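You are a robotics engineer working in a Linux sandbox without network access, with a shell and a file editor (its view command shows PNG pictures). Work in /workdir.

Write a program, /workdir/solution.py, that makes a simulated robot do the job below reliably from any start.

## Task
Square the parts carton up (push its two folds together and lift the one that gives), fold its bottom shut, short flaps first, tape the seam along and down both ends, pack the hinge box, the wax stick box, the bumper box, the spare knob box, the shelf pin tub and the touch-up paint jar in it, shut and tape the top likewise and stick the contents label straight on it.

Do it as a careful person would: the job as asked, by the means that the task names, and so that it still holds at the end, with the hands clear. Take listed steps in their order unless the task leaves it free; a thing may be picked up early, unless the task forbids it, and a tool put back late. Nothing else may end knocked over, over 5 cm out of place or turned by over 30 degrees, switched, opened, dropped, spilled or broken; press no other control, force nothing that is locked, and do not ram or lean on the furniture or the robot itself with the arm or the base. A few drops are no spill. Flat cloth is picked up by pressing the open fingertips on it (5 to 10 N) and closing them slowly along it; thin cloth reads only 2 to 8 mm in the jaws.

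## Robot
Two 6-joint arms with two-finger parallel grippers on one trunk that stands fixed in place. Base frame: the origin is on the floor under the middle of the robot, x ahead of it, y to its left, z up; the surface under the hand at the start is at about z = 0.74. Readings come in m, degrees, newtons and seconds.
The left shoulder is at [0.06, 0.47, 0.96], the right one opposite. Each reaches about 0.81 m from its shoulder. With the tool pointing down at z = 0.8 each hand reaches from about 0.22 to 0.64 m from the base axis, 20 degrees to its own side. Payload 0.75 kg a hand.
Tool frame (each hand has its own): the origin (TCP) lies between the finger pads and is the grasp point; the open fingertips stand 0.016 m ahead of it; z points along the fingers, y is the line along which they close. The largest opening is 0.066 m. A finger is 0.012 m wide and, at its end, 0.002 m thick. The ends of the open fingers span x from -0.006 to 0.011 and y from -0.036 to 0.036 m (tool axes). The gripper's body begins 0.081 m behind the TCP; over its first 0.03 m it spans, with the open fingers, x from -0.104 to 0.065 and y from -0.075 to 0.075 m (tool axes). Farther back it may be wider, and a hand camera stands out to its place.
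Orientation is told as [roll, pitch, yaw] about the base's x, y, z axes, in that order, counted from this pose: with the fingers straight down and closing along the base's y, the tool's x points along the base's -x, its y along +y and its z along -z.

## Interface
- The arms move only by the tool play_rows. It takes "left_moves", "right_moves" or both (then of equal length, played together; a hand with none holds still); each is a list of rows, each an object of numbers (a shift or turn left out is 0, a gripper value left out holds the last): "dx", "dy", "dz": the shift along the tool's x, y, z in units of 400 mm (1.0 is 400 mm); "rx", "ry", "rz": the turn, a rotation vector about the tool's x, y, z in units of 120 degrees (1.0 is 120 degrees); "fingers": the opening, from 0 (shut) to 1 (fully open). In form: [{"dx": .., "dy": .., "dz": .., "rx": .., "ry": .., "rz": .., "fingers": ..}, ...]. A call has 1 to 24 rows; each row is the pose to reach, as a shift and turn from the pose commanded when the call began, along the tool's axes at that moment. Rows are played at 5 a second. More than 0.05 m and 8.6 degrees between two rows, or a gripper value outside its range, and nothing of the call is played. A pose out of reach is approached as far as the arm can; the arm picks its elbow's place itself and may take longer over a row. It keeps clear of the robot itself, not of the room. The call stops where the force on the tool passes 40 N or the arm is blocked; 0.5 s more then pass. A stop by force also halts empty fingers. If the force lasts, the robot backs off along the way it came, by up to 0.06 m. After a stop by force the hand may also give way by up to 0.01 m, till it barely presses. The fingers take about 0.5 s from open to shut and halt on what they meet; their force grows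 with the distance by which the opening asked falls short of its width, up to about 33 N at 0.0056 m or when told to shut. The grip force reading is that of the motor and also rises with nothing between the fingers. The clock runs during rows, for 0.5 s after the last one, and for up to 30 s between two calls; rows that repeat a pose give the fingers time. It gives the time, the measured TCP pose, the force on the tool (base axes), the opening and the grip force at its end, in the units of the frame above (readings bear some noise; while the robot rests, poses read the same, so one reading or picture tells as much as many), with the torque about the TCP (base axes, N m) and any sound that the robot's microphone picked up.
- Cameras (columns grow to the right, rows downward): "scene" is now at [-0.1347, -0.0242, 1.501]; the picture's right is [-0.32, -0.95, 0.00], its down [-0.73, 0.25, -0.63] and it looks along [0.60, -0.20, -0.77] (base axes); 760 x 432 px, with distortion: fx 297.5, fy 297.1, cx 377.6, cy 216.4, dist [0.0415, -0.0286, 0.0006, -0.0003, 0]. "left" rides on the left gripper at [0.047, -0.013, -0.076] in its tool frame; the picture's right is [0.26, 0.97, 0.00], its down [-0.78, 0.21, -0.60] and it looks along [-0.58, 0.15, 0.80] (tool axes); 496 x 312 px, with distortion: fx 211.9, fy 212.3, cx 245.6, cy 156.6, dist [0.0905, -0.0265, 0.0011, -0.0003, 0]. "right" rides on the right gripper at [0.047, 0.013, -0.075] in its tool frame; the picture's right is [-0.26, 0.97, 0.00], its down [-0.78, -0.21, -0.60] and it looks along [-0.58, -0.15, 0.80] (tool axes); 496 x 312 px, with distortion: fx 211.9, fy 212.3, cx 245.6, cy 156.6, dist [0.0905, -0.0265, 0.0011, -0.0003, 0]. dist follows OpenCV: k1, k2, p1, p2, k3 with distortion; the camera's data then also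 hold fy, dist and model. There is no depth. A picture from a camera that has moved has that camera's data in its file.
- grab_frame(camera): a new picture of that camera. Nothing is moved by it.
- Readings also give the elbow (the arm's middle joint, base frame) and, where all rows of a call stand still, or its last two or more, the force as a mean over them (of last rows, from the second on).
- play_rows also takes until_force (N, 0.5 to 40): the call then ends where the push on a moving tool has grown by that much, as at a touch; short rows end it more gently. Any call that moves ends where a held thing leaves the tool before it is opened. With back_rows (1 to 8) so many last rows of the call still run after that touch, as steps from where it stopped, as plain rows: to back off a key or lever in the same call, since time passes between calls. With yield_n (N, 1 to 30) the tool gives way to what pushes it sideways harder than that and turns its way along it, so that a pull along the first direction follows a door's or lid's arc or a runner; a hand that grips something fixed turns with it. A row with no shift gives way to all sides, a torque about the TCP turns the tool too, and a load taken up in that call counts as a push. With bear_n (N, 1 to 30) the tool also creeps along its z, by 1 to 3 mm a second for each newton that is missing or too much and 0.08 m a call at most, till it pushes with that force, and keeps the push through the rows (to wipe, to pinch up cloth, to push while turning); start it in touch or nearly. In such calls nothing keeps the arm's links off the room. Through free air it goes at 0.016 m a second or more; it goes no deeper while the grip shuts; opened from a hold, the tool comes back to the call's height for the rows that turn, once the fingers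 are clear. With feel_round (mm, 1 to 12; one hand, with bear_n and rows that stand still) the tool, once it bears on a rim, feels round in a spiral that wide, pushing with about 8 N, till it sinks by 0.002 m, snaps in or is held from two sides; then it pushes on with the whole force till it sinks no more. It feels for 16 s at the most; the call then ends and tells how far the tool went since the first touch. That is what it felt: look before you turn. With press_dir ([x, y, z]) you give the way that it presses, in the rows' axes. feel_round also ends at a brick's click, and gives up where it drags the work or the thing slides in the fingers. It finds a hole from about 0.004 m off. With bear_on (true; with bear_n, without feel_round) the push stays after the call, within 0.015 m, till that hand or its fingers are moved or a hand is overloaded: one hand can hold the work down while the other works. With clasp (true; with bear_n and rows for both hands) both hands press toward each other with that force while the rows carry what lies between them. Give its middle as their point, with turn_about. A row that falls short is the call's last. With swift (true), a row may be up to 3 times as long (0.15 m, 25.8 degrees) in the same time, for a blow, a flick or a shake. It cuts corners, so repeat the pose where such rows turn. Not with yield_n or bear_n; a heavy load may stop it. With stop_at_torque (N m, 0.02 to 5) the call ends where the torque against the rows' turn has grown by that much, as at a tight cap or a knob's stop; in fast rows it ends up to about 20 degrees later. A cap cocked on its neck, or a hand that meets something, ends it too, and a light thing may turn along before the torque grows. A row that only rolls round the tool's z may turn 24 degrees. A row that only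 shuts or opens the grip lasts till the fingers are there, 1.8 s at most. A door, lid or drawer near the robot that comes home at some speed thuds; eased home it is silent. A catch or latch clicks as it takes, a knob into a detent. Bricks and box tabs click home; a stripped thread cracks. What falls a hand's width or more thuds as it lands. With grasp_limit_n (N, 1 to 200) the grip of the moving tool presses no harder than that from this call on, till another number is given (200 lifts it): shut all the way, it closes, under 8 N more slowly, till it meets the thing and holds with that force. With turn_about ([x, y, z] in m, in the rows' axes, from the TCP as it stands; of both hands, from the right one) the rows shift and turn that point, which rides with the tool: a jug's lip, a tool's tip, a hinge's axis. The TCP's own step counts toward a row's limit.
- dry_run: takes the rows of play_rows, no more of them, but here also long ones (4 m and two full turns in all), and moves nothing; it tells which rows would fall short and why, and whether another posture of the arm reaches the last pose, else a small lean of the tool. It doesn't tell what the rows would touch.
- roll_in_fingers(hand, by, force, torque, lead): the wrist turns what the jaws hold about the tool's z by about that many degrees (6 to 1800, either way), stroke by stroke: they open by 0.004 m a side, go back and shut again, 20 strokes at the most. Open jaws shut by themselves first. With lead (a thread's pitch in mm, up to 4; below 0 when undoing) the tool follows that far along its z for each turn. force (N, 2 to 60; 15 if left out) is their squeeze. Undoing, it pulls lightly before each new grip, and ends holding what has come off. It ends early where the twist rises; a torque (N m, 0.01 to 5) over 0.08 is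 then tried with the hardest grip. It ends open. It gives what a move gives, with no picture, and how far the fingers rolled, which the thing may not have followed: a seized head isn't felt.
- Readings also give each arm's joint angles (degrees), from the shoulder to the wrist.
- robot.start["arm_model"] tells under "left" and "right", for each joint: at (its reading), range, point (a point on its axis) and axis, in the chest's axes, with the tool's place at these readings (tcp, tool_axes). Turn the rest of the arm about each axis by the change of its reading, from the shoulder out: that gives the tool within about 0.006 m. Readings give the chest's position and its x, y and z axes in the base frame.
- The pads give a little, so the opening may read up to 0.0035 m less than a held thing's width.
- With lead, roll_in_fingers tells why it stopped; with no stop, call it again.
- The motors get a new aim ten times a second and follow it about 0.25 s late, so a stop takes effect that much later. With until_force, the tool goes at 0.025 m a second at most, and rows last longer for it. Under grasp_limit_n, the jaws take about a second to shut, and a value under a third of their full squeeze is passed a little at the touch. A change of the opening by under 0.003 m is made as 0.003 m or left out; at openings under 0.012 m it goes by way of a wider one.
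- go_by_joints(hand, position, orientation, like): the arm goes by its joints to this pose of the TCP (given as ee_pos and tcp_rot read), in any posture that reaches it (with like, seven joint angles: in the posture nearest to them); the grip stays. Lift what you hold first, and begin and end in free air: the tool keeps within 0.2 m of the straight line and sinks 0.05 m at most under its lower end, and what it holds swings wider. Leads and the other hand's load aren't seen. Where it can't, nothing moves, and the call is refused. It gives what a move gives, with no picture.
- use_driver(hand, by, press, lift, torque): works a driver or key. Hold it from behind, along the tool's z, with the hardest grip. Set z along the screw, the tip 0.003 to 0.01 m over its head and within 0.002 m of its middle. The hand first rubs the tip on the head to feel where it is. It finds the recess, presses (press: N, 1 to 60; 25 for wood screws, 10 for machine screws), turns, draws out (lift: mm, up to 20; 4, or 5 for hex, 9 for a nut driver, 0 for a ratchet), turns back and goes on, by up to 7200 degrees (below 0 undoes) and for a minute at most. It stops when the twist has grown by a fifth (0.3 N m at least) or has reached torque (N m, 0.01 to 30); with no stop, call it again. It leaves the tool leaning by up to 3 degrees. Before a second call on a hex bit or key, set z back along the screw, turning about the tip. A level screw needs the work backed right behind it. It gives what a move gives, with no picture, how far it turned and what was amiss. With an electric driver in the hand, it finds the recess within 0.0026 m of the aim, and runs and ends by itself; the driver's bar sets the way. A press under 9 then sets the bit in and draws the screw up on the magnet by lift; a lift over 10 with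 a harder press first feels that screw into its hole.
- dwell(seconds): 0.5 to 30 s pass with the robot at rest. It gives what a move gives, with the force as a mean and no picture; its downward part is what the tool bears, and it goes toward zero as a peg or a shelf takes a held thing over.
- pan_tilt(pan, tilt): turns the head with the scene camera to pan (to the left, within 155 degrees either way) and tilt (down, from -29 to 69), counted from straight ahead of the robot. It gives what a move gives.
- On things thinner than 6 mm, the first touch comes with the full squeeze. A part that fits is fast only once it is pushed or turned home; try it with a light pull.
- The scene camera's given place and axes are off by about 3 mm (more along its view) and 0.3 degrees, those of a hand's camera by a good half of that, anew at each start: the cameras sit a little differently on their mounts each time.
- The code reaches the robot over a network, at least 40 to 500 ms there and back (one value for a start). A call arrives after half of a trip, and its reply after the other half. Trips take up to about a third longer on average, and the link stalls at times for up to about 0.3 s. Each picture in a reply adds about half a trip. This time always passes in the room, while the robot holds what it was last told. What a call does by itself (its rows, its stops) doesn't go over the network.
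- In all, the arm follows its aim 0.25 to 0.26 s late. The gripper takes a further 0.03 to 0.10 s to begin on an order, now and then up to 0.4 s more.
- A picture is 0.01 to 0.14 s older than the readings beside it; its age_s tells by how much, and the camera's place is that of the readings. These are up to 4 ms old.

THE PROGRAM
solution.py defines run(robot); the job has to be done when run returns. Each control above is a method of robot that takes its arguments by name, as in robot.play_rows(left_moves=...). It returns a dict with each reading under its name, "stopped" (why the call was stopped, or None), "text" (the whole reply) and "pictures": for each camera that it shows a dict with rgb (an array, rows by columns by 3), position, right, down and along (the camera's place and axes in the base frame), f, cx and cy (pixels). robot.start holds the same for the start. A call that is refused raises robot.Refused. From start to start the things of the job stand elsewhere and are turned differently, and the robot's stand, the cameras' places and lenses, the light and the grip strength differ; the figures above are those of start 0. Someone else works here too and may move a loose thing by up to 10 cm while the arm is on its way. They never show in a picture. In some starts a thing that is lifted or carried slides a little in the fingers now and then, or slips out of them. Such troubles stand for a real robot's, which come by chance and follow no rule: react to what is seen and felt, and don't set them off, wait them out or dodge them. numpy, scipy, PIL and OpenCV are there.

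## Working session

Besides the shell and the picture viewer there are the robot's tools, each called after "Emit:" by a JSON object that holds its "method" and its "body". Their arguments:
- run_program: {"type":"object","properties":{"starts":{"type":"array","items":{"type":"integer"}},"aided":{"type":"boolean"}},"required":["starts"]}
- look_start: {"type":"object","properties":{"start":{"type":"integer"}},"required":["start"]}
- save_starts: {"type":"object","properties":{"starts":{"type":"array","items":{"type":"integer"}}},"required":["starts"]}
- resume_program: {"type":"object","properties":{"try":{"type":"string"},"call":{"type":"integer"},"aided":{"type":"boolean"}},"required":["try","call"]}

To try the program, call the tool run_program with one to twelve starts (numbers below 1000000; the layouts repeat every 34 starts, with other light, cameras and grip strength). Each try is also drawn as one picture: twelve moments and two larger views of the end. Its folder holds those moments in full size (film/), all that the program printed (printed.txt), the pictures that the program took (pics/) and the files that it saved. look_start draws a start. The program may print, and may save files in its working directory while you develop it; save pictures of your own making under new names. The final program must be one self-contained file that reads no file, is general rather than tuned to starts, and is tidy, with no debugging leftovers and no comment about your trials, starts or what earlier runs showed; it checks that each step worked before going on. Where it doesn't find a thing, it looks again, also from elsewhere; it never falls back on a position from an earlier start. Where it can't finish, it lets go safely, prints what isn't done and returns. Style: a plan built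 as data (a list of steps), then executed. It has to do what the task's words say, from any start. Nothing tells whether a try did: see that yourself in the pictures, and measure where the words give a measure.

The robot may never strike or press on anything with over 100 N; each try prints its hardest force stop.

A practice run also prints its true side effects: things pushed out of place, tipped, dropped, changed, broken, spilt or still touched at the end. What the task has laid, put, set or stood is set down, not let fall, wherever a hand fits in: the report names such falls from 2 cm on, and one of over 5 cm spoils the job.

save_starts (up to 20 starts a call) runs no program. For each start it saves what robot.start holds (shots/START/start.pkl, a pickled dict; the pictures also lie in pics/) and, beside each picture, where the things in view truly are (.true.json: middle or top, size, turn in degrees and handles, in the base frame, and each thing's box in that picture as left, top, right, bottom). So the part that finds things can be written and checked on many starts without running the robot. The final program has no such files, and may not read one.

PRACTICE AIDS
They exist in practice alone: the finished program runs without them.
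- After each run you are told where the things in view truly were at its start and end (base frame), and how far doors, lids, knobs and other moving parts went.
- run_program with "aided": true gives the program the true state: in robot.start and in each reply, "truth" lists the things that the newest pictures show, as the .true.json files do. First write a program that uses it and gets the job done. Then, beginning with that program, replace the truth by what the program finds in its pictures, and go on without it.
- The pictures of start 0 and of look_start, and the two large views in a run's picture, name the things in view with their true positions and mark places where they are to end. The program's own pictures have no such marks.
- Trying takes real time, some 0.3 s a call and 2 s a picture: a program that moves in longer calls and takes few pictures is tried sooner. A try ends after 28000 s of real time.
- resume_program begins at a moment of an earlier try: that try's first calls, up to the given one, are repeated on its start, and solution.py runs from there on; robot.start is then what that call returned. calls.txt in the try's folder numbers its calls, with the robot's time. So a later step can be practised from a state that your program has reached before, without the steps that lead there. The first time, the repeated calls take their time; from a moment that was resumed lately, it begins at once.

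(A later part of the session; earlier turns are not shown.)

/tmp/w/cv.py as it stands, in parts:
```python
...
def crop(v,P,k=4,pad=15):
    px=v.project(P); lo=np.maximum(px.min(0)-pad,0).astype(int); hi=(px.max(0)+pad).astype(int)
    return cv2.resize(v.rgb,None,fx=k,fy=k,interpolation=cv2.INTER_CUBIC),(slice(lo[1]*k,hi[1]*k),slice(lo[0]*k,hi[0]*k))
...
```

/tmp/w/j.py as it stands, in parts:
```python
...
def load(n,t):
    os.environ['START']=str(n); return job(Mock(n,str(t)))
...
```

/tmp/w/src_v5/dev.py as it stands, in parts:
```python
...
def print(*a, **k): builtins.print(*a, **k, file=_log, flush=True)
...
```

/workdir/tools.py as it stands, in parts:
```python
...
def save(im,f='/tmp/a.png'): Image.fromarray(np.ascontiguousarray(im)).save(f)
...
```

Emit:
{"method": "run_program", "body": {"starts": [424,425,426,427,428,429,430,431,432,433,434,435], "aided": false}}

```text
start 424: the program ran to its end; ended at 1803 s after 875 calls; force stops 0; side effects: none; picture: runs/122_start424/film.png
truly, at the start (base frame, m): parts carton middle [0.457, -0.281, 0.742], turned -77.0 degrees; hinge box middle [0.361, 0.038, 0.76], turned -163.0 degrees; parts carton inside top [0.413, -0.291, 0.828], turned -77.0 degrees; wax stick box middle [0.367, -0.052, 0.751], turned 31.0 degrees; bumper box middle [0.598, 0.129, 0.75], turned 101.0 degrees; spare knob box middle [0.467, -0.089, 0.76], turned 107.0 degrees; shelf pin tub middle [0.449, 0.09, 0.757], turned 166.0 degrees; touch-up paint jar middle [0.472, 0.001, 0.761], turned 154.0 degrees; contents label middle [0.563, 0.01, 0.815], turned -89.0 degrees; green light lead middle [0.396, 0.22, 0.743]; parts carton front bottom flap middle [0.365, -0.301, 0.742], turned to 0.0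 degrees (shut 90.0, open 0.0); parts carton left bottom flap middle [0.361, -0.266, 0.749], turned to 0.0 degrees (shut 90.0, open 0.0); parts carton back bottom flap middle [0.402, -0.467, 0.752], turned to 0.0 degrees (shut 90.0, open 0.0); green plug middle [0.506, 0.172, 0.747], turned -90.0 degrees; parts carton left wall middle [0.449, -0.247, 0.749], turned to 2.0 degrees (shut 90.0, open 0.0); label feeder middle [0.589, 0.011, 0.777], turned -89.0 degrees
truly, at the end (base frame, m): parts carton middle [0.482, -0.085, 0.792], turned -64.0 degrees; contents label middle [0.445, -0.106, 0.845], turned -154.0 degrees; blue light lead middle [0.396, 0.405, 0.743]; blue plug middle [0.506, 0.453, 0.747], turned -90.0 degrees; blue plug middle [0.506, 0.357, 0.747], turned -90.0 degrees; green light lead middle [0.396, 0.22, 0.743]; green plug middle [0.506, 0.268, 0.747], turned -90.0 degrees; red tape gun middle [0.495, -0.674, 0.769], turned 16.0 degrees
truly, parts that move: parts carton front bottom flap turns from 90 (shut) to 0 (open) degrees: 0 at the start, 0 to 90.3 on the way, 90 at the end; parts carton left bottom flap turns from 90 (shut) to 0 (open) degrees: 0 at the start, 0 to 139 on the way, 89.7 at the end; parts carton back bottom flap turns from 90 (shut) to 0 (open) degrees: 0 at the start, 0 to 90.3 on the way, 90 at the end; parts carton left wall turns from 90 (shut) to 0 (open) degrees: 2 at the start, 2 to 135 on the way, 89.8 at the end; parts carton left top flap turns from 90 (shut) to 0 (open) degrees: 0 at the start, 0 to 139.1 on the way, 90 at the end; parts carton front top flap turns from 90 (shut) to 0 (open) degrees: 0 at the start, -0.1 to 90.3 on the way, 90.3 at the end; parts carton back wall turns from 90 (shut) to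 0 (open) degrees: 178 at the start, 45 to 178 on the way, 90.2 at the end; parts carton right bottom flap turns from 90 (shut) to 0 (open) degrees: -0 at the start, -0 to 139.6 on the way, 89.7 at the end
The carton is packed, taped and labelled.

start 425: the program ran to its end; ended at 1627 s after 869 calls; force stops 0; side effects: none; picture: runs/122_start425/film.png
truly, at the start (base frame, m): hinge box middle [0.33, -0.02, 0.76], turned -93.0 degrees; parts carton inside top [0.466, -0.269, 0.828], turned -112.0 degrees; wax stick box middle [0.446, -0.047, 0.751], turned 76.0 degrees; bumper box middle [0.403, 0.096, 0.75], turned -109.0 degrees; spare knob box middle [0.486, 0.122, 0.76], turned 6.0 degrees; shelf pin tub middle [0.591, -0.104, 0.757], turned -70.0 degrees; touch-up paint jar middle [0.512, 0.004, 0.761], turned 174.0 degrees; contents label middle [0.597, 0.027, 0.815], turned -79.0 degrees; parts carton front bottom flap middle [0.42, -0.251, 0.742], turned to 0.0 degrees (shut 90.0, open 0.0); parts carton left bottom flap middle [0.437, -0.22, 0.749], turned to 0.0 degrees (shut 90.0, open 0.0); parts carton back bottom flap middle [0.356, -0.408, 0.752], turned to 0.0 degrees (shut 90.0, open 0.0); parts carton left wall middle [0.52, -0.254, 0.749], turned to 2.0 degrees (shut 90.0, open 0.0); parts carton right bottom flap middle [0.346, -0.442, 0.745], turned to -0.0 degrees (shut 90.0, open 0.0); parts carton back wall middle [0.443, -0.443, 0.752], turned to 178.0 degrees (shut 90.0, open 0.0); green light lead middle [0.396, 0.22, 0.743]; green plug middle [0.506, 0.172, 0.747], turned -90.0 degrees
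truly, at the end (base frame, m): parts carton middle [0.485, -0.083, 0.792], turned -64.0 degrees; contents label middle [0.446, -0.104, 0.845], turned -155.0 degrees; blue light lead middle [0.396, 0.405, 0.743]; blue plug middle [0.506, 0.453, 0.747], turned -90.0 degrees; blue plug middle [0.506, 0.357, 0.747], turned -90.0 degrees; green light lead middle [0.396, 0.22, 0.743]; red tape gun middle [0.481, -0.684, 0.769], turned -8.0 degrees; green plug middle [0.506, 0.268, 0.747], turned -90.0 degrees
truly, parts that move: parts carton front bottom flap turns from 90 (shut) to 0 (open) degrees: 0 at the start, 0 to 90.3 on the way, 90 at the end; parts carton left bottom flap turns from 90 (shut) to 0 (open) degrees: 0 at the start, 0 to 139.2 on the way, 89.7 at the end; parts carton back bottom flap turns from 90 (shut) to 0 (open) degrees: 0 at the start, 0 to 90.3 on the way, 90 at the end; parts carton left wall turns from 90 (shut) to 0 (open) degrees: 2 at the start, 2 to 135 on the way, 89.6 at the end; parts carton right bottom flap turns from 90 (shut) to 0 (open) degrees: -0 at the start, -0 to 139.7 on the way, 89.7 at the end; parts carton back wall turns from 90 (shut) to 0 (open) degrees: 178 at the start, 45 to 178 on the way, 90.4 at the end; parts carton left top flap turns from 90 (shut) to 0 (open) degrees: 0 at the start, 0 to 138.9 on the way, 90 at the end; parts carton back top flap turns from 90 (shut) to 0 (open) degrees: 0 at the start, 0 to 90.3 on the way, 89.9 at the end
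The carton is packed, taped and labelled.

start 426: the program ran to its end; ended at 1920 s after 961 calls; force stops 0; side effects: none; picture: runs/122_start426/film.png
truly, at the start (base frame, m): hinge box middle [0.312, -0.042, 0.76], turned -103.0 degrees; parts carton inside top [0.322, -0.35, 0.828], turned -85.0 degrees; wax stick box middle [0.285, -0.137, 0.751], turned -31.0 degrees; bumper box middle [0.46, -0.042, 0.75], turned -130.0 degrees; spare knob box middle [0.375, -0.169, 0.76], turned -50.0 degrees; shelf pin tub middle [0.545, -0.011, 0.757], turned -178.0 degrees; touch-up paint jar middle [0.467, -0.151, 0.761], turned -72.0 degrees; contents label middle [0.568, -0.141, 0.815], turned -99.0 degrees; parts carton back wall middle [0.383, -0.515, 0.752], turned to 178.0 degrees (shut 90.0, open 0.0); parts carton left wall middle [0.364, -0.311, 0.749], turned to 2.0 degrees (shut 90.0, open 0.0); parts carton front bottom flap middle [0.273, -0.355, 0.742], turned to 0.0 degrees (shut 90.0, open 0.0); parts carton back bottom flap middle [0.29, -0.524, 0.752], turned to 0.0 degrees (shut 90.0, open 0.0); parts carton left bottom flap middle [0.274, -0.32, 0.749], turned to 0.0 degrees (shut 90.0, open 0.0); parts carton front top flap middle [0.46, -0.337, 0.742], turned to 0.0 degrees (shut 90.0, open 0.0); parts carton back top flap middle [0.476, -0.506, 0.752], turned to 0.0 degrees (shut 90.0, open 0.0); parts carton left top flap middle [0.453, -0.302, 0.749], turned to 0.0 degrees (shut 90.0, open 0.0)
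truly, at the end (base frame, m): parts carton middle [0.413, -0.074, 0.792], turned -103.0 degrees; parts carton inside top [0.328, -0.055, 0.748], turned -103.0 degrees; contents label middle [0.375, -0.064, 0.845], turned -12.0 degrees; blue light lead middle [0.346, 0.305, 0.743]; blue plug middle [0.456, 0.353, 0.747], turned -90.0 degrees; blue plug middle [0.456, 0.257, 0.747], turned -90.0 degrees; green plug middle [0.456, 0.168, 0.747], turned -90.0 degrees
truly, parts that move: parts carton back wall turns from 90 (shut) to 0 (open) degrees: 178 at the start, 45 to 178 on the way, 90.2 at the end; parts carton left wall turns from 90 (shut) to 0 (open) degrees: 2 at the start, 2 to 135 on the way, 89.8 at the end; parts carton front bottom flap turns from 90 (shut) to 0 (open) degrees: 0 at the start, 0 to 90.3 on the way, 90 at the end; parts carton back bottom flap turns from 90 (shut) to 0 (open) degrees: 0 at the start, 0 to 90.3 on the way, 90 at the end; parts carton left bottom flap turns from 90 (shut) to 0 (open) degrees: 0 at the start, 0 to 138.8 on the way, 89.7 at the end; parts carton front top flap turns from 90 (shut) to 0 (open) degrees: 0 at the start, -2.7 to 90.3 on the way, 90.3 at the end; parts carton back top flap turns from 90 (shut) to 0 (open) degrees: 0 at the start, 0 to 90.3 on the way, 89.7 at the end; parts carton left top flap turns from 90 (shut) to 0 (open) degrees: 0 at the start, 0 to 139 on the way, 90 at the end
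The carton is packed, taped and labelled.

start 427: the program ran to its end; ended at 1689 s after 911 calls; force stops 0; side effects: none; picture: runs/122_start427/film.png
truly, at the start (base frame, m): parts carton middle [0.409, -0.161, 0.742], turned -89.0 degrees; hinge box middle [0.349, 0.135, 0.76], turned 8.0 degrees; parts carton inside top [0.364, -0.162, 0.828], turned -89.0 degrees; wax stick box middle [0.392, 0.019, 0.751], turned 49.0 degrees; bumper box middle [0.605, 0.265, 0.75], turned -19.0 degrees; spare knob box middle [0.433, 0.163, 0.76], turned -79.0 degrees; shelf pin tub middle [0.525, 0.179, 0.757], turned 83.0 degrees; touch-up paint jar middle [0.486, 0.052, 0.761], turned -14.0 degrees; contents label middle [0.599, 0.057, 0.815], turned -80.0 degrees; parts carton left wall middle [0.408, -0.126, 0.749], turned to 2.0 degrees (shut 90.0, open 0.0); parts carton left bottom flap middle [0.318, -0.127, 0.749], turned to 0.0 degrees (shut 90.0, open 0.0); parts carton front bottom flap middle [0.315, -0.162, 0.742], turned to 0.0 degrees (shut 90.0, open 0.0); parts carton left top flap middle [0.498, -0.125, 0.749], turned to 0.0 degrees (shut 90.0, open 0.0); parts carton front top flap middle [0.503, -0.16, 0.742], turned to 0.0 degrees (shut 90.0, open 0.0); parts carton back wall middle [0.411, -0.331, 0.752], turned to 178.0 degrees (shut 90.0, open 0.0); parts carton back bottom flap middle [0.317, -0.332, 0.752], turned to 0.0 degrees (shut 90.0, open 0.0)
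truly, at the end (base frame, m): parts carton middle [0.48, -0.093, 0.792], turned -65.0 degrees; contents label middle [0.443, -0.109, 0.845], turned -156.0 degrees; blue light lead middle [0.396, 0.505, 0.743]; green light lead middle [0.396, 0.32, 0.743]; blue plug middle [0.506, 0.457, 0.747], turned -90.0 degrees; green plug middle [0.506, 0.368, 0.747], turned -90.0 degrees; blue plug middle [0.506, 0.553, 0.747], turned -90.0 degrees; green plug middle [0.506, 0.272, 0.747], turned -90.0 degrees; red tape gun middle [0.507, -0.557, 0.769], turned -5.0 degrees
truly, parts that move: parts carton left wall turns from 90 (shut) to 0 (open) degrees: 2 at the start, 2 to 135 on the way, 89.5 at the end; parts carton left bottom flap turns from 90 (shut) to 0 (open) degrees: 0 at the start, 0 to 139.2 on the way, 89.7 at the end; parts carton front bottom flap turns from 90 (shut) to 0 (open) degrees: 0 at the start, 0 to 90.3 on the way, 90 at the end; parts carton left top flap turns from 90 (shut) to 0 (open) degrees: 0 at the start, 0 to 138.7 on the way, 90 at the end; parts carton front top flap turns from 90 (shut) to 0 (open) degrees: 0 at the start, 0 to 90.3 on the way, 90.3 at the end; parts carton back wall turns from 90 (shut) to 0 (open) degrees: 178 at the start, 45 to 178 on the way, 90.5 at the end; parts carton back bottom flap turns from 90 (shut) to 0 (open) degrees: 0 at the start, 0 to 90.3 on the way, 90 at the end; parts carton back top flap turns from 90 (shut) to 0 (open) degrees: 0 at the start, 0 to 90.3 on the way, 89.7 at the end
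Trouble: the tape does not stick
The carton is packed, taped and labelled.

start 428: the program ran to its end; ended at 1680 s after 833 calls; force stops 0; side effects: none; picture: runs/122_start428/film.png
truly, at the start (base frame, m): hinge box middle [0.368, 0.155, 0.76], turned 14.0 degrees; parts carton inside top [0.489, -0.212, 0.828], turned -113.0 degrees; wax stick box middle [0.337, 0.041, 0.751], turned -106.0 degrees; bumper box middle [0.414, 0.069, 0.75], turned 113.0 degrees; spare knob box middle [0.416, -0.021, 0.76], turned 94.0 degrees; shelf pin tub middle [0.451, 0.167, 0.757], turned -9.0 degrees; touch-up paint jar middle [0.58, -0.045, 0.761], turned 127.0 degrees; contents label middle [0.545, 0.09, 0.815], turned -102.0 degrees; parts carton front bottom flap middle [0.444, -0.192, 0.742], turned to 0.0 degrees (shut 90.0, open 0.0); parts carton back bottom flap middle [0.376, -0.348, 0.752], turned to 0.0 degrees (shut 90.0, open 0.0); parts carton left bottom flap middle [0.461, -0.162, 0.749], turned to 0.0 degrees (shut 90.0, open 0.0); parts carton back wall middle [0.463, -0.385, 0.752], turned to 178.0 degrees (shut 90.0, open 0.0); parts carton left wall middle [0.544, -0.197, 0.749], turned to 2.0 degrees (shut 90.0, open 0.0); label feeder middle [0.571, 0.085, 0.777], turned -102.0 degrees; green light lead middle [0.396, 0.27, 0.743]; parts carton front top flap middle [0.616, -0.266, 0.742], turned to 0.0 degrees (shut 90.0, open 0.0)
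truly, at the end (base frame, m): parts carton middle [0.469, -0.1, 0.792], turned -64.0 degrees; contents label middle [0.434, -0.12, 0.845], turned -154.0 degrees; blue light lead middle [0.396, 0.455, 0.743]; blue plug middle [0.506, 0.503, 0.747], turned -90.0 degrees; blue plug middle [0.506, 0.407, 0.747], turned -90.0 degrees; green light lead middle [0.396, 0.27, 0.743]; green plug middle [0.506, 0.318, 0.747], turned -90.0 degrees; red tape gun middle [0.47, -0.642, 0.769], turned 7.0 degrees; green plug middle [0.506, 0.222, 0.747], turned -90.0 degrees
truly, parts that move: parts carton front bottom flap turns from 90 (shut) to 0 (open) degrees: 0 at the start, 0 to 90.3 on the way, 90 at the end; parts carton back bottom flap turns from 90 (shut) to 0 (open) degrees: 0 at the start, 0 to 90.3 on the way, 90 at the end; parts carton left bottom flap turns from 90 (shut) to 0 (open) degrees: 0 at the start, 0 to 139.1 on the way, 89.7 at the end; parts carton back wall turns from 90 (shut) to 0 (open) degrees: 178 at the start, 45 to 178 on the way, 90.2 at the end; parts carton left wall turns from 90 (shut) to 0 (open) degrees: 2 at the start, 2 to 135 on the way, 89.8 at the end; parts carton front top flap turns from 90 (shut) to 0 (open) degrees: 0 at the start, -0.3 to 90.3 on the way, 90.3 at the end; parts carton left top flap turns from 90 (shut) to 0 (open) degrees: 0 at the start, 0 to 139.3 on the way, 90 at the end; parts carton right bottom flap turns from 90 (shut) to 0 (open) degrees: -0 at the start, -0 to 139.6 on the way, 89.7 at the end
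The carton is packed, taped and labelled.

start 429: the program ran to its end; ended at 1688 s after 777 calls; force stops 1, the hardest at 40 N; side effects: none; picture: runs/122_start429/film.png
truly, at the start (base frame, m): parts carton middle [0.456, -0.179, 0.742], turned -103.0 degrees; hinge box middle [0.336, 0.104, 0.76], turned -146.0 degrees; parts carton inside top [0.412, -0.169, 0.828], turned -103.0 degrees; wax stick box middle [0.406, 0.012, 0.751], turned -18.0 degrees; bumper box middle [0.593, 0.226, 0.75], turned 179.0 degrees; spare knob box middle [0.425, 0.096, 0.76], turned -93.0 degrees; shelf pin tub middle [0.456, 0.173, 0.757], turned -74.0 degrees; touch-up paint jar middle [0.383, 0.203, 0.761], turned -90.0 degrees; contents label middle [0.605, 0.077, 0.815], turned -69.0 degrees; green light lead middle [0.396, 0.32, 0.743]; green plug middle [0.506, 0.272, 0.747], turned -90.0 degrees; parts carton left bottom flap middle [0.376, -0.125, 0.749], turned to 0.0 degrees (shut 90.0, open 0.0); parts carton front bottom flap middle [0.364, -0.158, 0.742], turned to 0.0 degrees (shut 90.0, open 0.0); parts carton left wall middle [0.463, -0.145, 0.749], turned to 2.0 degrees (shut 90.0, open 0.0); green plug middle [0.506, 0.368, 0.747], turned -90.0 degrees; label feeder middle [0.629, 0.086, 0.777], turned -69.0 degrees
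truly, at the end (base frame, m): parts carton middle [0.481, -0.103, 0.792], turned -64.0 degrees; contents label middle [0.446, -0.122, 0.845], turned -154.0 degrees; blue light lead middle [0.396, 0.505, 0.743]; green light lead middle [0.396, 0.32, 0.743]; blue plug middle [0.506, 0.457, 0.747], turned -90.0 degrees; green plug middle [0.506, 0.368, 0.747], turned -90.0 degrees; blue plug middle [0.506, 0.553, 0.747], turned -90.0 degrees; green plug middle [0.506, 0.272, 0.747], turned -90.0 degrees; red tape gun middle [0.471, -0.568, 0.769], turned -7.0 degrees
truly, parts that move: parts carton left bottom flap turns from 90 (shut) to 0 (open) degrees: 0 at the start, 0 to 139.2 on the way, 89.7 at the end; parts carton front bottom flap turns from 90 (shut) to 0 (open) degrees: 0 at the start, 0 to 90.3 on the way, 90 at the end; parts carton left wall turns from 90 (shut) to 0 (open) degrees: 2 at the start, 2 to 135 on the way, 89.7 at the end; parts carton left top flap turns from 90 (shut) to 0 (open) degrees: 0 at the start, 0 to 138.8 on the way, 90 at the end; parts carton front top flap turns from 90 (shut) to 0 (open) degrees: 0 at the start, -1.4 to 90.3 on the way, 90.3 at the end; parts carton back bottom flap turns from 90 (shut) to 0 (open) degrees: 0 at the start, 0 to 90.3 on the way, 90 at the end; parts carton back wall turns from 90 (shut) to 0 (open) degrees: 178 at the start, 45 to 178 on the way, 90.3 at the end; parts carton back top flap turns from 90 (shut) to 0 (open) degrees: 0 at the start, -0.1 to 90.3 on the way, 89.7 at the end
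The carton is packed, taped and labelled.

start 430: the program ran to its end; ended at 1866 s after 888 calls; force stops 0; side effects: none; picture: runs/122_start430/film.png
truly, at the start (base frame, m): hinge box middle [0.345, -0.003, 0.76], turned 71.0 degrees; parts carton inside top [0.481, -0.312, 0.828], turned -89.0 degrees; wax stick box middle [0.345, -0.095, 0.751], turned -174.0 degrees; bumper box middle [0.419, 0.058, 0.75], turned -85.0 degrees; spare knob box middle [0.43, -0.069, 0.76], turned -89.0 degrees; shelf pin tub middle [0.507, 0.064, 0.757], turned -160.0 degrees; touch-up paint jar middle [0.505, -0.099, 0.761], turned -157.0 degrees; contents label middle [0.626, -0.056, 0.815], turned -55.0 degrees; parts carton left bottom flap middle [0.435, -0.278, 0.749], turned to 0.0 degrees (shut 90.0, open 0.0); parts carton front bottom flap middle [0.432, -0.313, 0.742], turned to 0.0 degrees (shut 90.0, open 0.0); parts carton back bottom flap middle [0.434, -0.483, 0.752], turned to 0.0 degrees (shut 90.0, open 0.0); parts carton left wall middle [0.525, -0.277, 0.749], turned to 2.0 degrees (shut 90.0, open 0.0); blue plug middle [0.506, 0.403, 0.747], turned -90.0 degrees; blue light lead middle [0.396, 0.355, 0.743]; parts carton back wall middle [0.528, -0.482, 0.752], turned to 178.0 degrees (shut 90.0, open 0.0); parts carton left top flap middle [0.615, -0.275, 0.749], turned to 0.0 degrees (shut 90.0, open 0.0)
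truly, at the end (base frame, m): parts carton middle [0.453, -0.069, 0.792], turned -90.0 degrees; contents label middle [0.412, -0.071, 0.845], turned 0.0 degrees; blue light lead middle [0.396, 0.355, 0.743]; blue plug middle [0.506, 0.403, 0.747], turned -90.0 degrees; blue plug middle [0.506, 0.307, 0.747], turned -90.0 degrees; red tape gun middle [0.489, -0.705, 0.769], turned 1.0 degrees; green light lead middle [0.396, 0.17, 0.743]; green plug middle [0.506, 0.218, 0.747], turned -90.0 degrees
truly, parts that move: parts carton left bottom flap turns from 90 (shut) to 0 (open) degrees: 0 at the start, 0 to 139.1 on the way, 89.7 at the end; parts carton front bottom flap turns from 90 (shut) to 0 (open) degrees: 0 at the start, 0 to 90.3 on the way, 90 at the end; parts carton back bottom flap turns from 90 (shut) to 0 (open) degrees: 0 at the start, 0 to 90.3 on the way, 90 at the end; parts carton left wall turns from 90 (shut) to 0 (open) degrees: 2 at the start, 2 to 135 on the way, 89.6 at the end; parts carton back wall turns from 90 (shut) to 0 (open) degrees: 178 at the start, 45 to 178 on the way, 90.4 at the end; parts carton left top flap turns from 90 (shut) to 0 (open) degrees: 0 at the start, 0 to 138.8 on the way, 90 at the end; parts carton back top flap turns from 90 (shut) to 0 (open) degrees: 0 at the start, 0 to 90.3 on the way, 89.7 at the end; parts carton front top flap turns from 90 (shut) to 0 (open) degrees: 0 at the start, -0.6 to 90.3 on the way, 90.3 at the end
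The carton is packed, taped and labelled.

start 431: the program ran to its end; ended at 1541 s after 818 calls; force stops 1, the hardest at 40 N; side effects: none; picture: runs/122_start431/film.png
truly, at the start (base frame, m): parts carton middle [0.405, -0.194, 0.742], turned -83.0 degrees; hinge box middle [0.385, 0.181, 0.76], turned -176.0 degrees; parts carton inside top [0.36, -0.2, 0.828], turned -83.0 degrees; wax stick box middle [0.357, -0.009, 0.751], turned 66.0 degrees; bumper box middle [0.526, 0.173, 0.75], turned -17.0 degrees; spare knob box middle [0.422, 0.098, 0.76], turned 81.0 degrees; shelf pin tub middle [0.513, 0.091, 0.757], turned -105.0 degrees; touch-up paint jar middle [0.478, 0.019, 0.761], turned 136.0 degrees; contents label middle [0.637, 0.129, 0.815], turned -118.0 degrees; parts carton left bottom flap middle [0.311, -0.17, 0.749], turned to 0.0 degrees (shut 90.0, open 0.0); parts carton left wall middle [0.4, -0.159, 0.749], turned to 2.0 degrees (shut 90.0, open 0.0); parts carton front bottom flap middle [0.311, -0.206, 0.742], turned to 0.0 degrees (shut 90.0, open 0.0); parts carton left top flap middle [0.49, -0.148, 0.749], turned to 0.0 degrees (shut 90.0, open 0.0); parts carton front top flap middle [0.498, -0.183, 0.742], turned to 0.0 degrees (shut 90.0, open 0.0); parts carton back wall middle [0.425, -0.363, 0.752], turned to 178.0 degrees (shut 90.0, open 0.0); parts carton back bottom flap middle [0.332, -0.374, 0.752], turned to 0.0 degrees (shut 90.0, open 0.0)
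truly, at the end (base frame, m): parts carton middle [0.467, -0.102, 0.792], turned -64.0 degrees; contents label middle [0.43, -0.125, 0.845], turned -154.0 degrees; blue light lead middle [0.396, 0.505, 0.743]; green light lead middle [0.396, 0.32, 0.743]; blue plug middle [0.506, 0.457, 0.747], turned -90.0 degrees; green plug middle [0.506, 0.368, 0.747], turned -90.0 degrees; blue plug middle [0.506, 0.553, 0.747], turned -90.0 degrees; green plug middle [0.506, 0.272, 0.747], turned -90.0 degrees
truly, parts that move: parts carton left bottom flap turns from 90 (shut) to 0 (open) degrees: 0 at the start, 0 to 139 on the way, 89.7 at the end; parts carton left wall turns from 90 (shut) to 0 (open) degrees: 2 at the start, 2 to 135 on the way, 89.8 at the end; parts carton front bottom flap turns from 90 (shut) to 0 (open) degrees: 0 at the start, 0 to 90.3 on the way, 90 at the end; parts carton left top flap turns from 90 (shut) to 0 (open) degrees: 0 at the start, 0 to 139.1 on the way, 90 at the end; parts carton front top flap turns from 90 (shut) to 0 (open) degrees: 0 at the start, -1.5 to 90.3 on the way, 90.3 at the end; parts carton back wall turns from 90 (shut) to 0 (open) degrees: 178 at the start, 45 to 178 on the way, 90.2 at the end; parts carton back bottom flap turns from 90 (shut) to 0 (open) degrees: 0 at the start, 0 to 90.3 on the way, 90 at the end; parts carton back top flap turns from 90 (shut) to 0 (open) degrees: 0 at the start, -0.2 to 90.3 on the way, 89.8 at the end
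The carton is packed, taped and labelled.

start 432: the program ran to its end; ended at 1973 s after 921 calls; force stops 2, the hardest at 51 N; side effects: none; picture: runs/122_start432/film.png
truly, at the start (base frame, m): parts carton middle [0.47, -0.26, 0.742], turned -90.0 degrees; hinge box middle [0.345, 0.065, 0.76], turned -92.0 degrees; parts carton inside top [0.425, -0.26, 0.828], turned -90.0 degrees; wax stick box middle [0.346, -0.078, 0.751], turned -123.0 degrees; bumper box middle [0.544, 0.112, 0.75], turned -158.0 degrees; spare knob box middle [0.439, 0.103, 0.76], turned 92.0 degrees; shelf pin tub middle [0.561, -0.105, 0.757], turned 72.0 degrees; touch-up paint jar middle [0.415, 0.038, 0.761], turned -56.0 degrees; contents label middle [0.59, 0.005, 0.815], turned -90.0 degrees; parts carton left bottom flap middle [0.38, -0.225, 0.749], turned to 0.0 degrees (shut 90.0, open 0.0); parts carton front bottom flap middle [0.376, -0.26, 0.742], turned to 0.0 degrees (shut 90.0, open 0.0); parts carton left wall middle [0.47, -0.225, 0.749], turned to 2.0 degrees (shut 90.0, open 0.0); parts carton back bottom flap middle [0.376, -0.43, 0.752], turned to 0.0 degrees (shut 90.0, open 0.0); parts carton back wall middle [0.47, -0.43, 0.752], turned to 178.0 degrees (shut 90.0, open 0.0); parts carton left top flap middle [0.56, -0.225, 0.749], turned to 0.0 degrees (shut 90.0, open 0.0); parts carton front top flap middle [0.564, -0.26, 0.742], turned to 0.0 degrees (shut 90.0, open 0.0)
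truly, at the end (base frame, m): parts carton middle [0.468, -0.086, 0.792], turned -64.0 degrees; contents label middle [0.43, -0.104, 0.845], turned -155.0 degrees; blue light lead middle [0.396, 0.405, 0.743]; blue plug middle [0.506, 0.453, 0.747], turned -90.0 degrees; blue plug middle [0.506, 0.357, 0.747], turned -90.0 degrees; green light lead middle [0.396, 0.22, 0.743]; green plug middle [0.506, 0.268, 0.747], turned -90.0 degrees; red tape gun middle [0.49, -0.691, 0.769], turned 10.0 degrees
truly, parts that move: parts carton left bottom flap turns from 90 (shut) to 0 (open) degrees: 0 at the start, 0 to 139.2 on the way, 89.7 at the end; parts carton front bottom flap turns from 90 (shut) to 0 (open) degrees: 0 at the start, 0 to 90.3 on the way, 90 at the end; parts carton left wall turns from 90 (shut) to 0 (open) degrees: 2 at the start, 2 to 135 on the way, 89.7 at the end; parts carton back bottom flap turns from 90 (shut) to 0 (open) degrees: 0 at the start, 0 to 90.3 on the way, 90 at the end; parts carton back wall turns from 90 (shut) to 0 (open) degrees: 178 at the start, 45 to 178 on the way, 90.3 at the end; parts carton left top flap turns from 90 (shut) to 0 (open) degrees: 0 at the start, 0 to 139.1 on the way, 90 at the end; parts carton front top flap turns from 90 (shut) to 0 (open) degrees: 0 at the start, -1.9 to 90.3 on the way, 90.3 at the end; parts carton back top flap turns from 90 (shut) to 0 (open) degrees: 0 at the start, -0.1 to 90.3 on the way, 89.8 at the end
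Trouble: something slipped out of the left hand
The carton is packed, taped and labelled.

start 433: the program ran to its end; ended at 1641 s after 839 calls; force stops 0; side effects: none; picture: runs/122_start433/film.png
truly, at the start (base frame, m): parts carton middle [0.449, -0.182, 0.742], turned -96.0 degrees; hinge box middle [0.504, 0.14, 0.76], turned 85.0 degrees; parts carton inside top [0.404, -0.177, 0.828], turned -96.0 degrees; wax stick box middle [0.416, 0.072, 0.751], turned -23.0 degrees; bumper box middle [0.423, 0.225, 0.75], turned 172.0 degrees; spare knob box middle [0.416, -0.01, 0.76], turned 10.0 degrees; shelf pin tub middle [0.302, 0.017, 0.757], turned 90.0 degrees; touch-up paint jar middle [0.574, 0.203, 0.761], turned -4.0 degrees; contents label middle [0.59, 0.105, 0.815], turned -90.0 degrees; parts carton left bottom flap middle [0.363, -0.138, 0.749], turned to 0.0 degrees (shut 90.0, open 0.0); parts carton front bottom flap middle [0.355, -0.172, 0.742], turned to 0.0 degrees (shut 90.0, open 0.0); parts carton left wall middle [0.452, -0.147, 0.749], turned to 2.0 degrees (shut 90.0, open 0.0); parts carton back bottom flap middle [0.337, -0.341, 0.752], turned to 0.0 degrees (shut 90.0, open 0.0); parts carton back wall middle [0.43, -0.351, 0.752], turned to 178.0 degrees (shut 90.0, open 0.0); parts carton left top flap middle [0.542, -0.157, 0.749], turned to 0.0 degrees (shut 90.0, open 0.0); parts carton front top flap middle [0.542, -0.193, 0.742], turned to 0.0 degrees (shut 90.0, open 0.0)
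truly, at the end (base frame, m): parts carton middle [0.47, -0.084, 0.792], turned -64.0 degrees; contents label middle [0.432, -0.102, 0.845], turned -154.0 degrees; blue light lead middle [0.396, 0.505, 0.743]; green light lead middle [0.396, 0.32, 0.743]; blue plug middle [0.506, 0.457, 0.747], turned -90.0 degrees; green plug middle [0.506, 0.368, 0.747], turned -90.0 degrees; blue plug middle [0.506, 0.553, 0.747], turned -90.0 degrees; green plug middle [0.506, 0.272, 0.747], turned -90.0 degrees; red tape gun middle [0.489, -0.583, 0.769], turned 10.0 degrees
truly, parts that move: parts carton left bottom flap turns from 90 (shut) to 0 (open) degrees: 0 at the start, 0 to 139.1 on the way, 89.7 at the end; parts carton front bottom flap turns from 90 (shut) to 0 (open) degrees: 0 at the start, 0 to 90.3 on the way, 90 at the end; parts carton left wall turns from 90 (shut) to 0 (open) degrees: 2 at the start, 2 to 135 on the way, 89.7 at the end; parts carton back bottom flap turns from 90 (shut) to 0 (open) degrees: 0 at the start, 0 to 90.3 on the way, 90 at the end; parts carton back wall turns from 90 (shut) to 0 (open) degrees: 178 at the start, 45 to 178 on the way, 90.3 at the end; parts carton left top flap turns from 90 (shut) to 0 (open) degrees: 0 at the start, 0 to 138.6 on the way, 90 at the end; parts carton front top flap turns from 90 (shut) to 0 (open) degrees: 0 at the start, -1 to 90.3 on the way, 90.3 at the end; parts carton back top flap turns from 90 (shut) to 0 (open) degrees: 0 at the start, 0 to 90.3 on the way, 89.7 at the end
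Trouble: the fingers missed the bumper box
The carton is packed, taped and labelled.

start 434: the program ran to its end; ended at 1958 s after 880 calls; force stops 0; side effects: none; picture: runs/122_start434/film.png
truly, at the start (base frame, m): parts carton middle [0.358, -0.29, 0.742], turned -73.0 degrees; hinge box middle [0.338, 0.092, 0.76], turned -132.0 degrees; parts carton inside top [0.316, -0.303, 0.829], turned -73.0 degrees; wax stick box middle [0.292, -0.063, 0.751], turned 122.0 degrees; bumper box middle [0.374, -0.018, 0.75], turned -66.0 degrees; spare knob box middle [0.55, 0.096, 0.76], turned 48.0 degrees; shelf pin tub middle [0.461, 0.009, 0.757], turned 174.0 degrees; touch-up paint jar middle [0.451, -0.103, 0.761], turned 8.0 degrees; contents label middle [0.601, -0.04, 0.815], turned -74.0 degrees; parts carton back wall middle [0.408, -0.453, 0.752], turned to 178.0 degrees (shut 90.0, open 0.0); parts carton back bottom flap middle [0.318, -0.48, 0.752], turned to 0.0 degrees (shut 90.0, open 0.0); parts carton left wall middle [0.348, -0.257, 0.749], turned to 2.0 degrees (shut 90.0, open 0.0); parts carton front bottom flap middle [0.269, -0.318, 0.742], turned to 0.0 degrees (shut 90.0, open 0.0); parts carton back top flap middle [0.498, -0.425, 0.752], turned to 0.0 degrees (shut 90.0, open 0.0); parts carton left bottom flap middle [0.262, -0.283, 0.749], turned to 0.0 degrees (shut 90.0, open 0.0); green plug middle [0.456, 0.172, 0.747], turned -90.0 degrees
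truly, at the end (base frame, m): parts carton middle [0.438, -0.182, 0.792], turned -71.0 degrees; contents label middle [0.397, -0.194, 0.845], turned -162.0 degrees; blue light lead middle [0.346, 0.405, 0.743]; blue plug middle [0.456, 0.453, 0.747], turned -90.0 degrees; blue plug middle [0.456, 0.357, 0.747], turned -90.0 degrees; red tape gun middle [0.434, -0.65, 0.769], turned 4.0 degrees; green plug middle [0.456, 0.268, 0.747], turned -90.0 degrees; green light lead middle [0.346, 0.22, 0.743]; green plug middle [0.456, 0.172, 0.747], turned -90.0 degrees
truly, parts that move: parts carton back wall turns from 90 (shut) to 0 (open) degrees: 178 at the start, 45 to 178 on the way, 90.3 at the end; parts carton back bottom flap turns from 90 (shut) to 0 (open) degrees: 0 at the start, 0 to 90.3 on the way, 90 at the end; parts carton left wall turns from 90 (shut) to 0 (open) degrees: 2 at the start, 2 to 135 on the way, 89.7 at the end; parts carton front bottom flap turns from 90 (shut) to 0 (open) degrees: 0 at the start, 0 to 90.3 on the way, 90 at the end; parts carton back top flap turns from 90 (shut) to 0 (open) degrees: 0 at the start, 0 to 90.3 on the way, 89.6 at the end; parts carton left bottom flap turns from 90 (shut) to 0 (open) degrees: 0 at the start, 0 to 139.2 on the way, 89.7 at the end; parts carton left top flap turns from 90 (shut) to 0 (open) degrees: 0 at the start, 0 to 138.8 on the way, 90 at the end; parts carton front top flap turns from 90 (shut) to 0 (open) degrees: 0 at the start, -1.3 to 90.3 on the way, 90.3 at the end
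The carton is packed, taped and labelled.

start 435: the program ran to its end; ended at 1603 s after 900 calls; force stops 0; side effects: none; picture: runs/122_start435/film.png
truly, at the start (base frame, m): hinge box middle [0.33, 0.043, 0.76], turned -85.0 degrees; parts carton inside top [0.475, -0.275, 0.828], turned -93.0 degrees; wax stick box middle [0.433, -0.079, 0.751], turned -156.0 degrees; bumper box middle [0.473, 0.077, 0.75], turned -55.0 degrees; spare knob box middle [0.561, 0.103, 0.76], turned 97.0 degrees; shelf pin tub middle [0.53, -0.052, 0.757], turned 33.0 degrees; touch-up paint jar middle [0.314, -0.038, 0.761], turned 8.0 degrees; contents label middle [0.618, -0.044, 0.815], turned -82.0 degrees; parts carton back bottom flap middle [0.416, -0.441, 0.752], turned to 0.0 degrees (shut 90.0, open 0.0); parts carton front bottom flap middle [0.426, -0.272, 0.742], turned to 0.0 degrees (shut 90.0, open 0.0); parts carton back wall middle [0.51, -0.447, 0.752], turned to 178.0 degrees (shut 90.0, open 0.0); parts carton left bottom flap middle [0.432, -0.237, 0.749], turned to 0.0 degrees (shut 90.0, open 0.0); parts carton left wall middle [0.522, -0.242, 0.749], turned to 2.0 degrees (shut 90.0, open 0.0); parts carton back top flap middle [0.603, -0.452, 0.752], turned to 0.0 degrees (shut 90.0, open 0.0); parts carton front top flap middle [0.613, -0.283, 0.742], turned to 0.0 degrees (shut 90.0, open 0.0); parts carton left top flap middle [0.611, -0.247, 0.749], turned to 0.0 degrees (shut 90.0, open 0.0)
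truly, at the end (base frame, m): parts carton middle [0.477, -0.079, 0.792], turned -60.0 degrees; contents label middle [0.442, -0.102, 0.845], turned -151.0 degrees; blue light lead middle [0.396, 0.405, 0.743]; blue plug middle [0.506, 0.453, 0.747], turned -90.0 degrees; blue plug middle [0.506, 0.357, 0.747], turned -90.0 degrees; green light lead middle [0.396, 0.22, 0.743]; green plug middle [0.506, 0.268, 0.747], turned -90.0 degrees
truly, parts that move: parts carton back bottom flap turns from 90 (shut) to 0 (open) degrees: 0 at the start, 0 to 90.3 on the way, 90 at the end; parts carton front bottom flap turns from 90 (shut) to 0 (open) degrees: 0 at the start, 0 to 90.3 on the way, 90 at the end; parts carton back wall turns from 90 (shut) to 0 (open) degrees: 178 at the start, 45 to 178 on the way, 90.2 at the end; parts carton left bottom flap turns from 90 (shut) to 0 (open) degrees: 0 at the start, 0 to 139.3 on the way, 89.7 at the end; parts carton left wall turns from 90 (shut) to 0 (open) degrees: 2 at the start, 2 to 135 on the way, 89.8 at the end; parts carton back top flap turns from 90 (shut) to 0 (open) degrees: 0 at the start, 0 to 90.3 on the way, 89.8 at the end; parts carton front top flap turns from 90 (shut) to 0 (open) degrees: 0 at the start, -0.6 to 90.3 on the way, 90.3 at the end; parts carton left top flap turns from 90 (shut) to 0 (open) degrees: 0 at the start, 0 to 139 on the way, 90 at the end
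The carton is packed, taped and labelled.
```

```bash
cd /workdir; ls runs/122_start424 runs/122_start424/film; ls runs/122_start424/pics | wc -l; ls runs/122_start424/pics | grep png | tail -12; cat mont.py; cat tri.sh
```

```text
runs/122_start424:
calls.txt
film
film.png
pics
printed.txt
solution.py

runs/122_start424/film:
00_0s.png
01_471s.png
02_728s.png
03_1089s.png
04_1235s.png
05_1377s.png
06_1463s.png
07_1522s.png
08_1581s.png
09_1700s.png
10_1733s.png
11_1803s.png
338
849_left.png
856_scene.png
860_scene.png
863_scene.png
864_scene.png
867_scene.png
872_scene.png
881_scene.png
883_scene.png
884_scene.png
911_scene.png
912_scene.png
import sys
from PIL import Image, ImageDraw
# usage: mont.py out cols scale files...
out,cols,sc=sys.argv[1],int(sys.argv[2]),float(sys.argv[3])
ims=[Image.open(f).convert('RGB') for f in sys.argv[4:]]
w=max(int(i.width*sc) for i in ims);h=max(int(i.height*sc) for i in ims)
W=Image.new('RGB',(w*cols,h*((len(ims)+cols-1)//cols)))
for k,(i,f) in enumerate(zip(ims,sys.argv[4:])):
    i=i.resize((int(i.width*sc),int(i.height*sc)),Image.LANCZOS); ImageDraw.Draw(i).text((3,3),f.split('/')[-1],fill=(255,255,0))
    W.paste(i,(w*(k%cols),h*(k//cols)))
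W.save(out)
#!/bin/sh
for r in runs/$1_*; do echo "$r: $(grep -E '^(Trouble|FAILED|Looking)|stopped in|REFUSED' $r/log.txt | cut -c1-80 | uniq -c | sed 's/  */ /g; s/Trouble: //; s/the force on the tool passed its.*/F/' | tr '\n' ';' | cut -c1-430)"; done
```

```bash
cd /workdir; cat > /tmp/w/endcheck.py <<'E'
import glob, json, re, sys, numpy as np, cv2
from PIL import Image, ImageDraw
ends = {424:(.482,-.085),425:(.485,-.083),426:(.413,-.074),427:(.48,-.093),428:(.469,-.1),429:(.481,-.103),430:(.453,-.069),431:(.467,-.102),432:(.468,-.086),433:(.47,-.084),434:(.438,-.182),435:(.477,-.079)}
W = Image.new('RGB', (4*400, 3*400))
for k,(s,xy) in enumerate(ends.items()):
    fs = sorted(glob.glob(f'runs/122_start{s}/pics/*_scene.png'), key=lambda f:int(f.split('/')[-1].split('_')[0]))
    f = fs[-1]; j = json.load(open(f[:-4]+'.json'))
    if k==0: print(j)
    d = np.array([*xy,.82]) - j['position']
    u = j['cx']+j['f']*(d@j['right'])/(d@j['along']); v = j['cy']+j['f']*(d@j['down'])/(d@j['along'])
    im = Image.open(f).convert('RGB').crop((int(u-55),int(v-55),int(u+55),int(v+55))).resize((400,400), Image.LANCZOS)
    ImageDraw.Draw(im).text((4,4), f'{s} '+f.split('/')[-1], fill=(255,255,0)); W.paste(im,(400*(k%4),400*(k//4)))
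W.save('/tmp/w/end122.png')
E
python3 /tmp/w/endcheck.py
```

```text
{'position': [-0.1331, -0.0132, 1.4994], 'right': [-0.1751, -0.9846, 0.0], 'down': [-0.7761, 0.138, -0.6153], 'along': [0.6058, -0.1077, -0.7883], 'f': 342.6, 'cx': 377.6, 'cy': 216.4, 'fy': 342.1, 'dist': [0.0415, -0.0286, 0.0006, -0.0003, 0], 'model': 'radial', 'age_s': 0.031}
```

View /workdir/runs/122_start427/film.png

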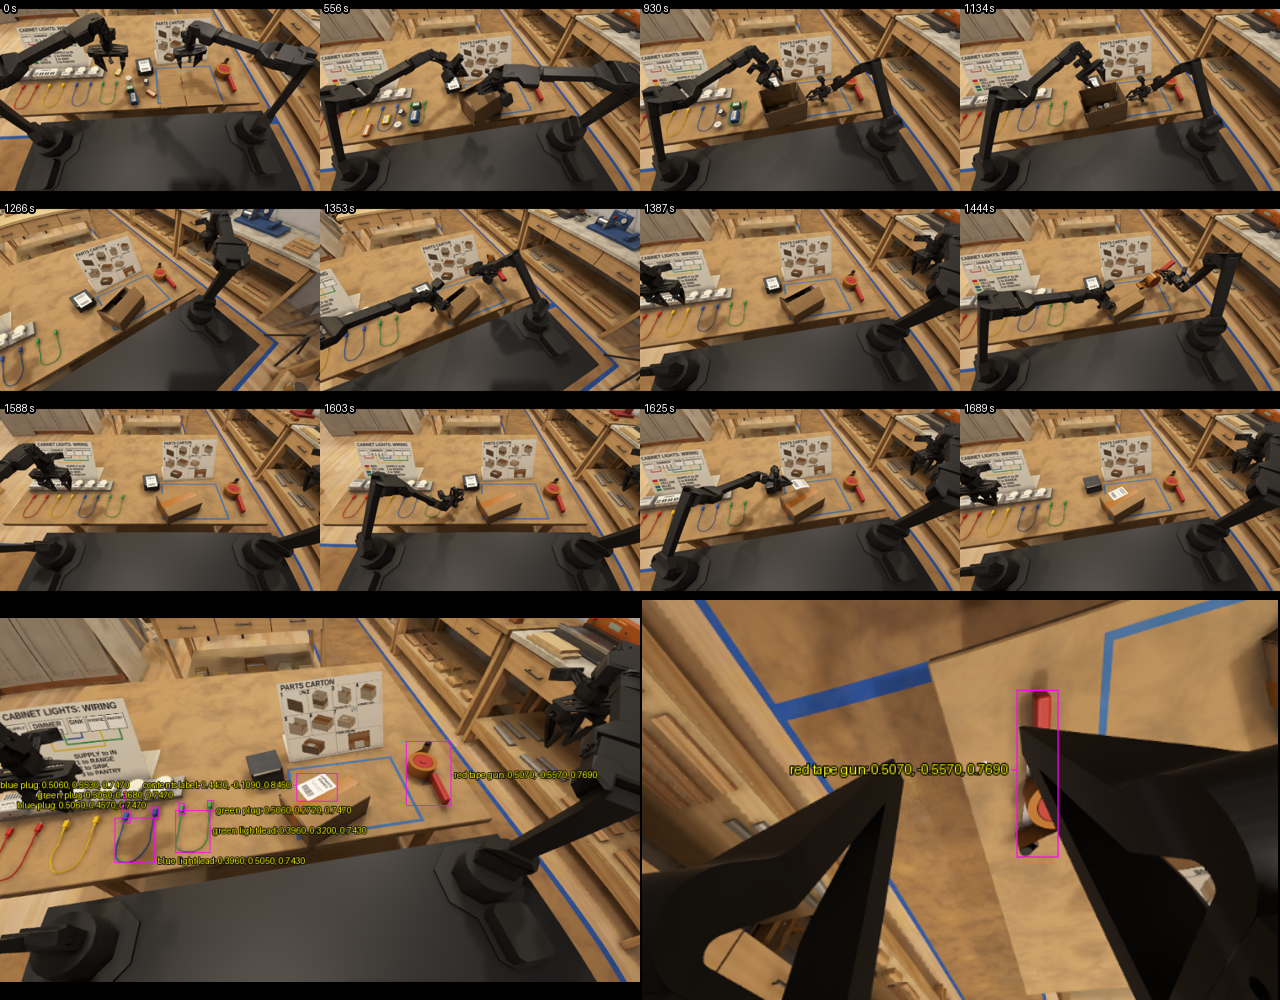

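View /tmp/w/end122.png

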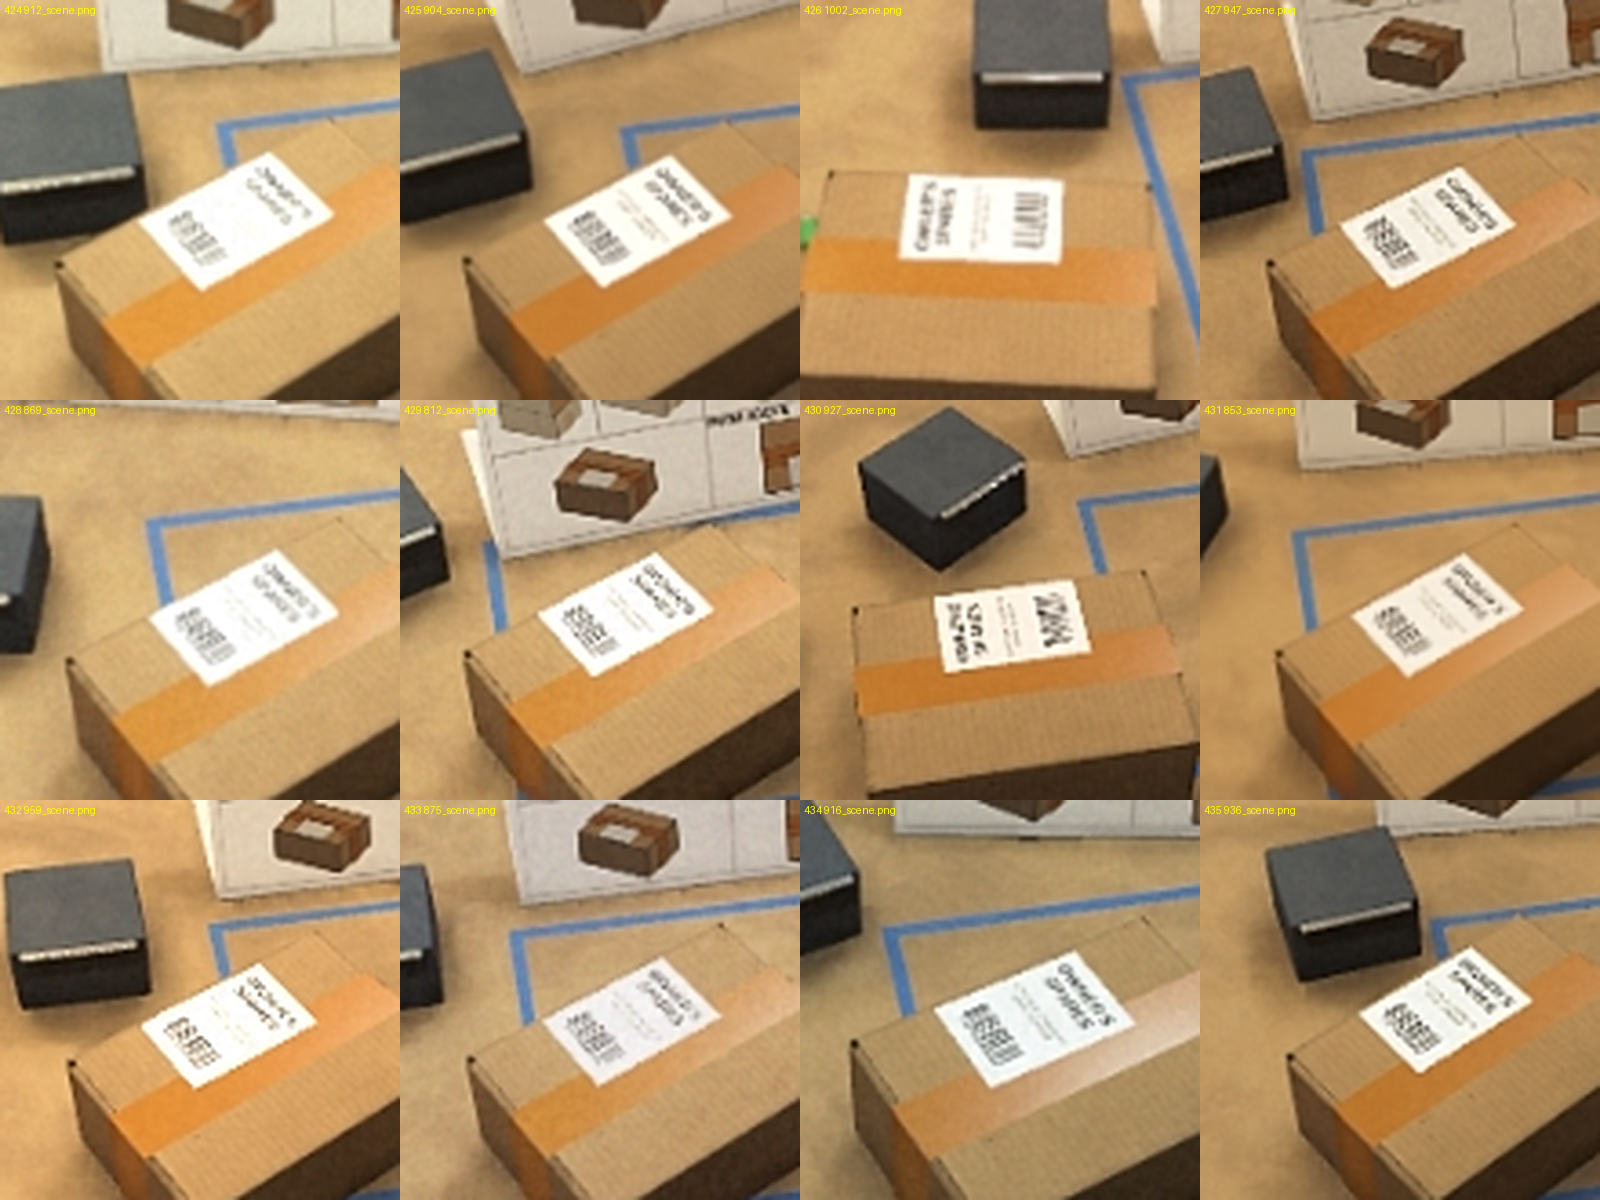

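```bash
cd /workdir; for s in 429 431 432 433 427; do echo "== $s"; grep -n -i -E "stop|left the|thud|slip" runs/122_start$s/calls.txt | cut -c1-220 | head -8; done; head -5 runs/122_start432/calls.txt | cut -c1-200
```

```text
== 429
== 431
== 432
== 433
== 427
1 4.4 s play_rows
2 6.5 s pan_tilt
3 7.9 s dwell
4 8.3 s grab_frame
5 10.7 s pan_tilt
```

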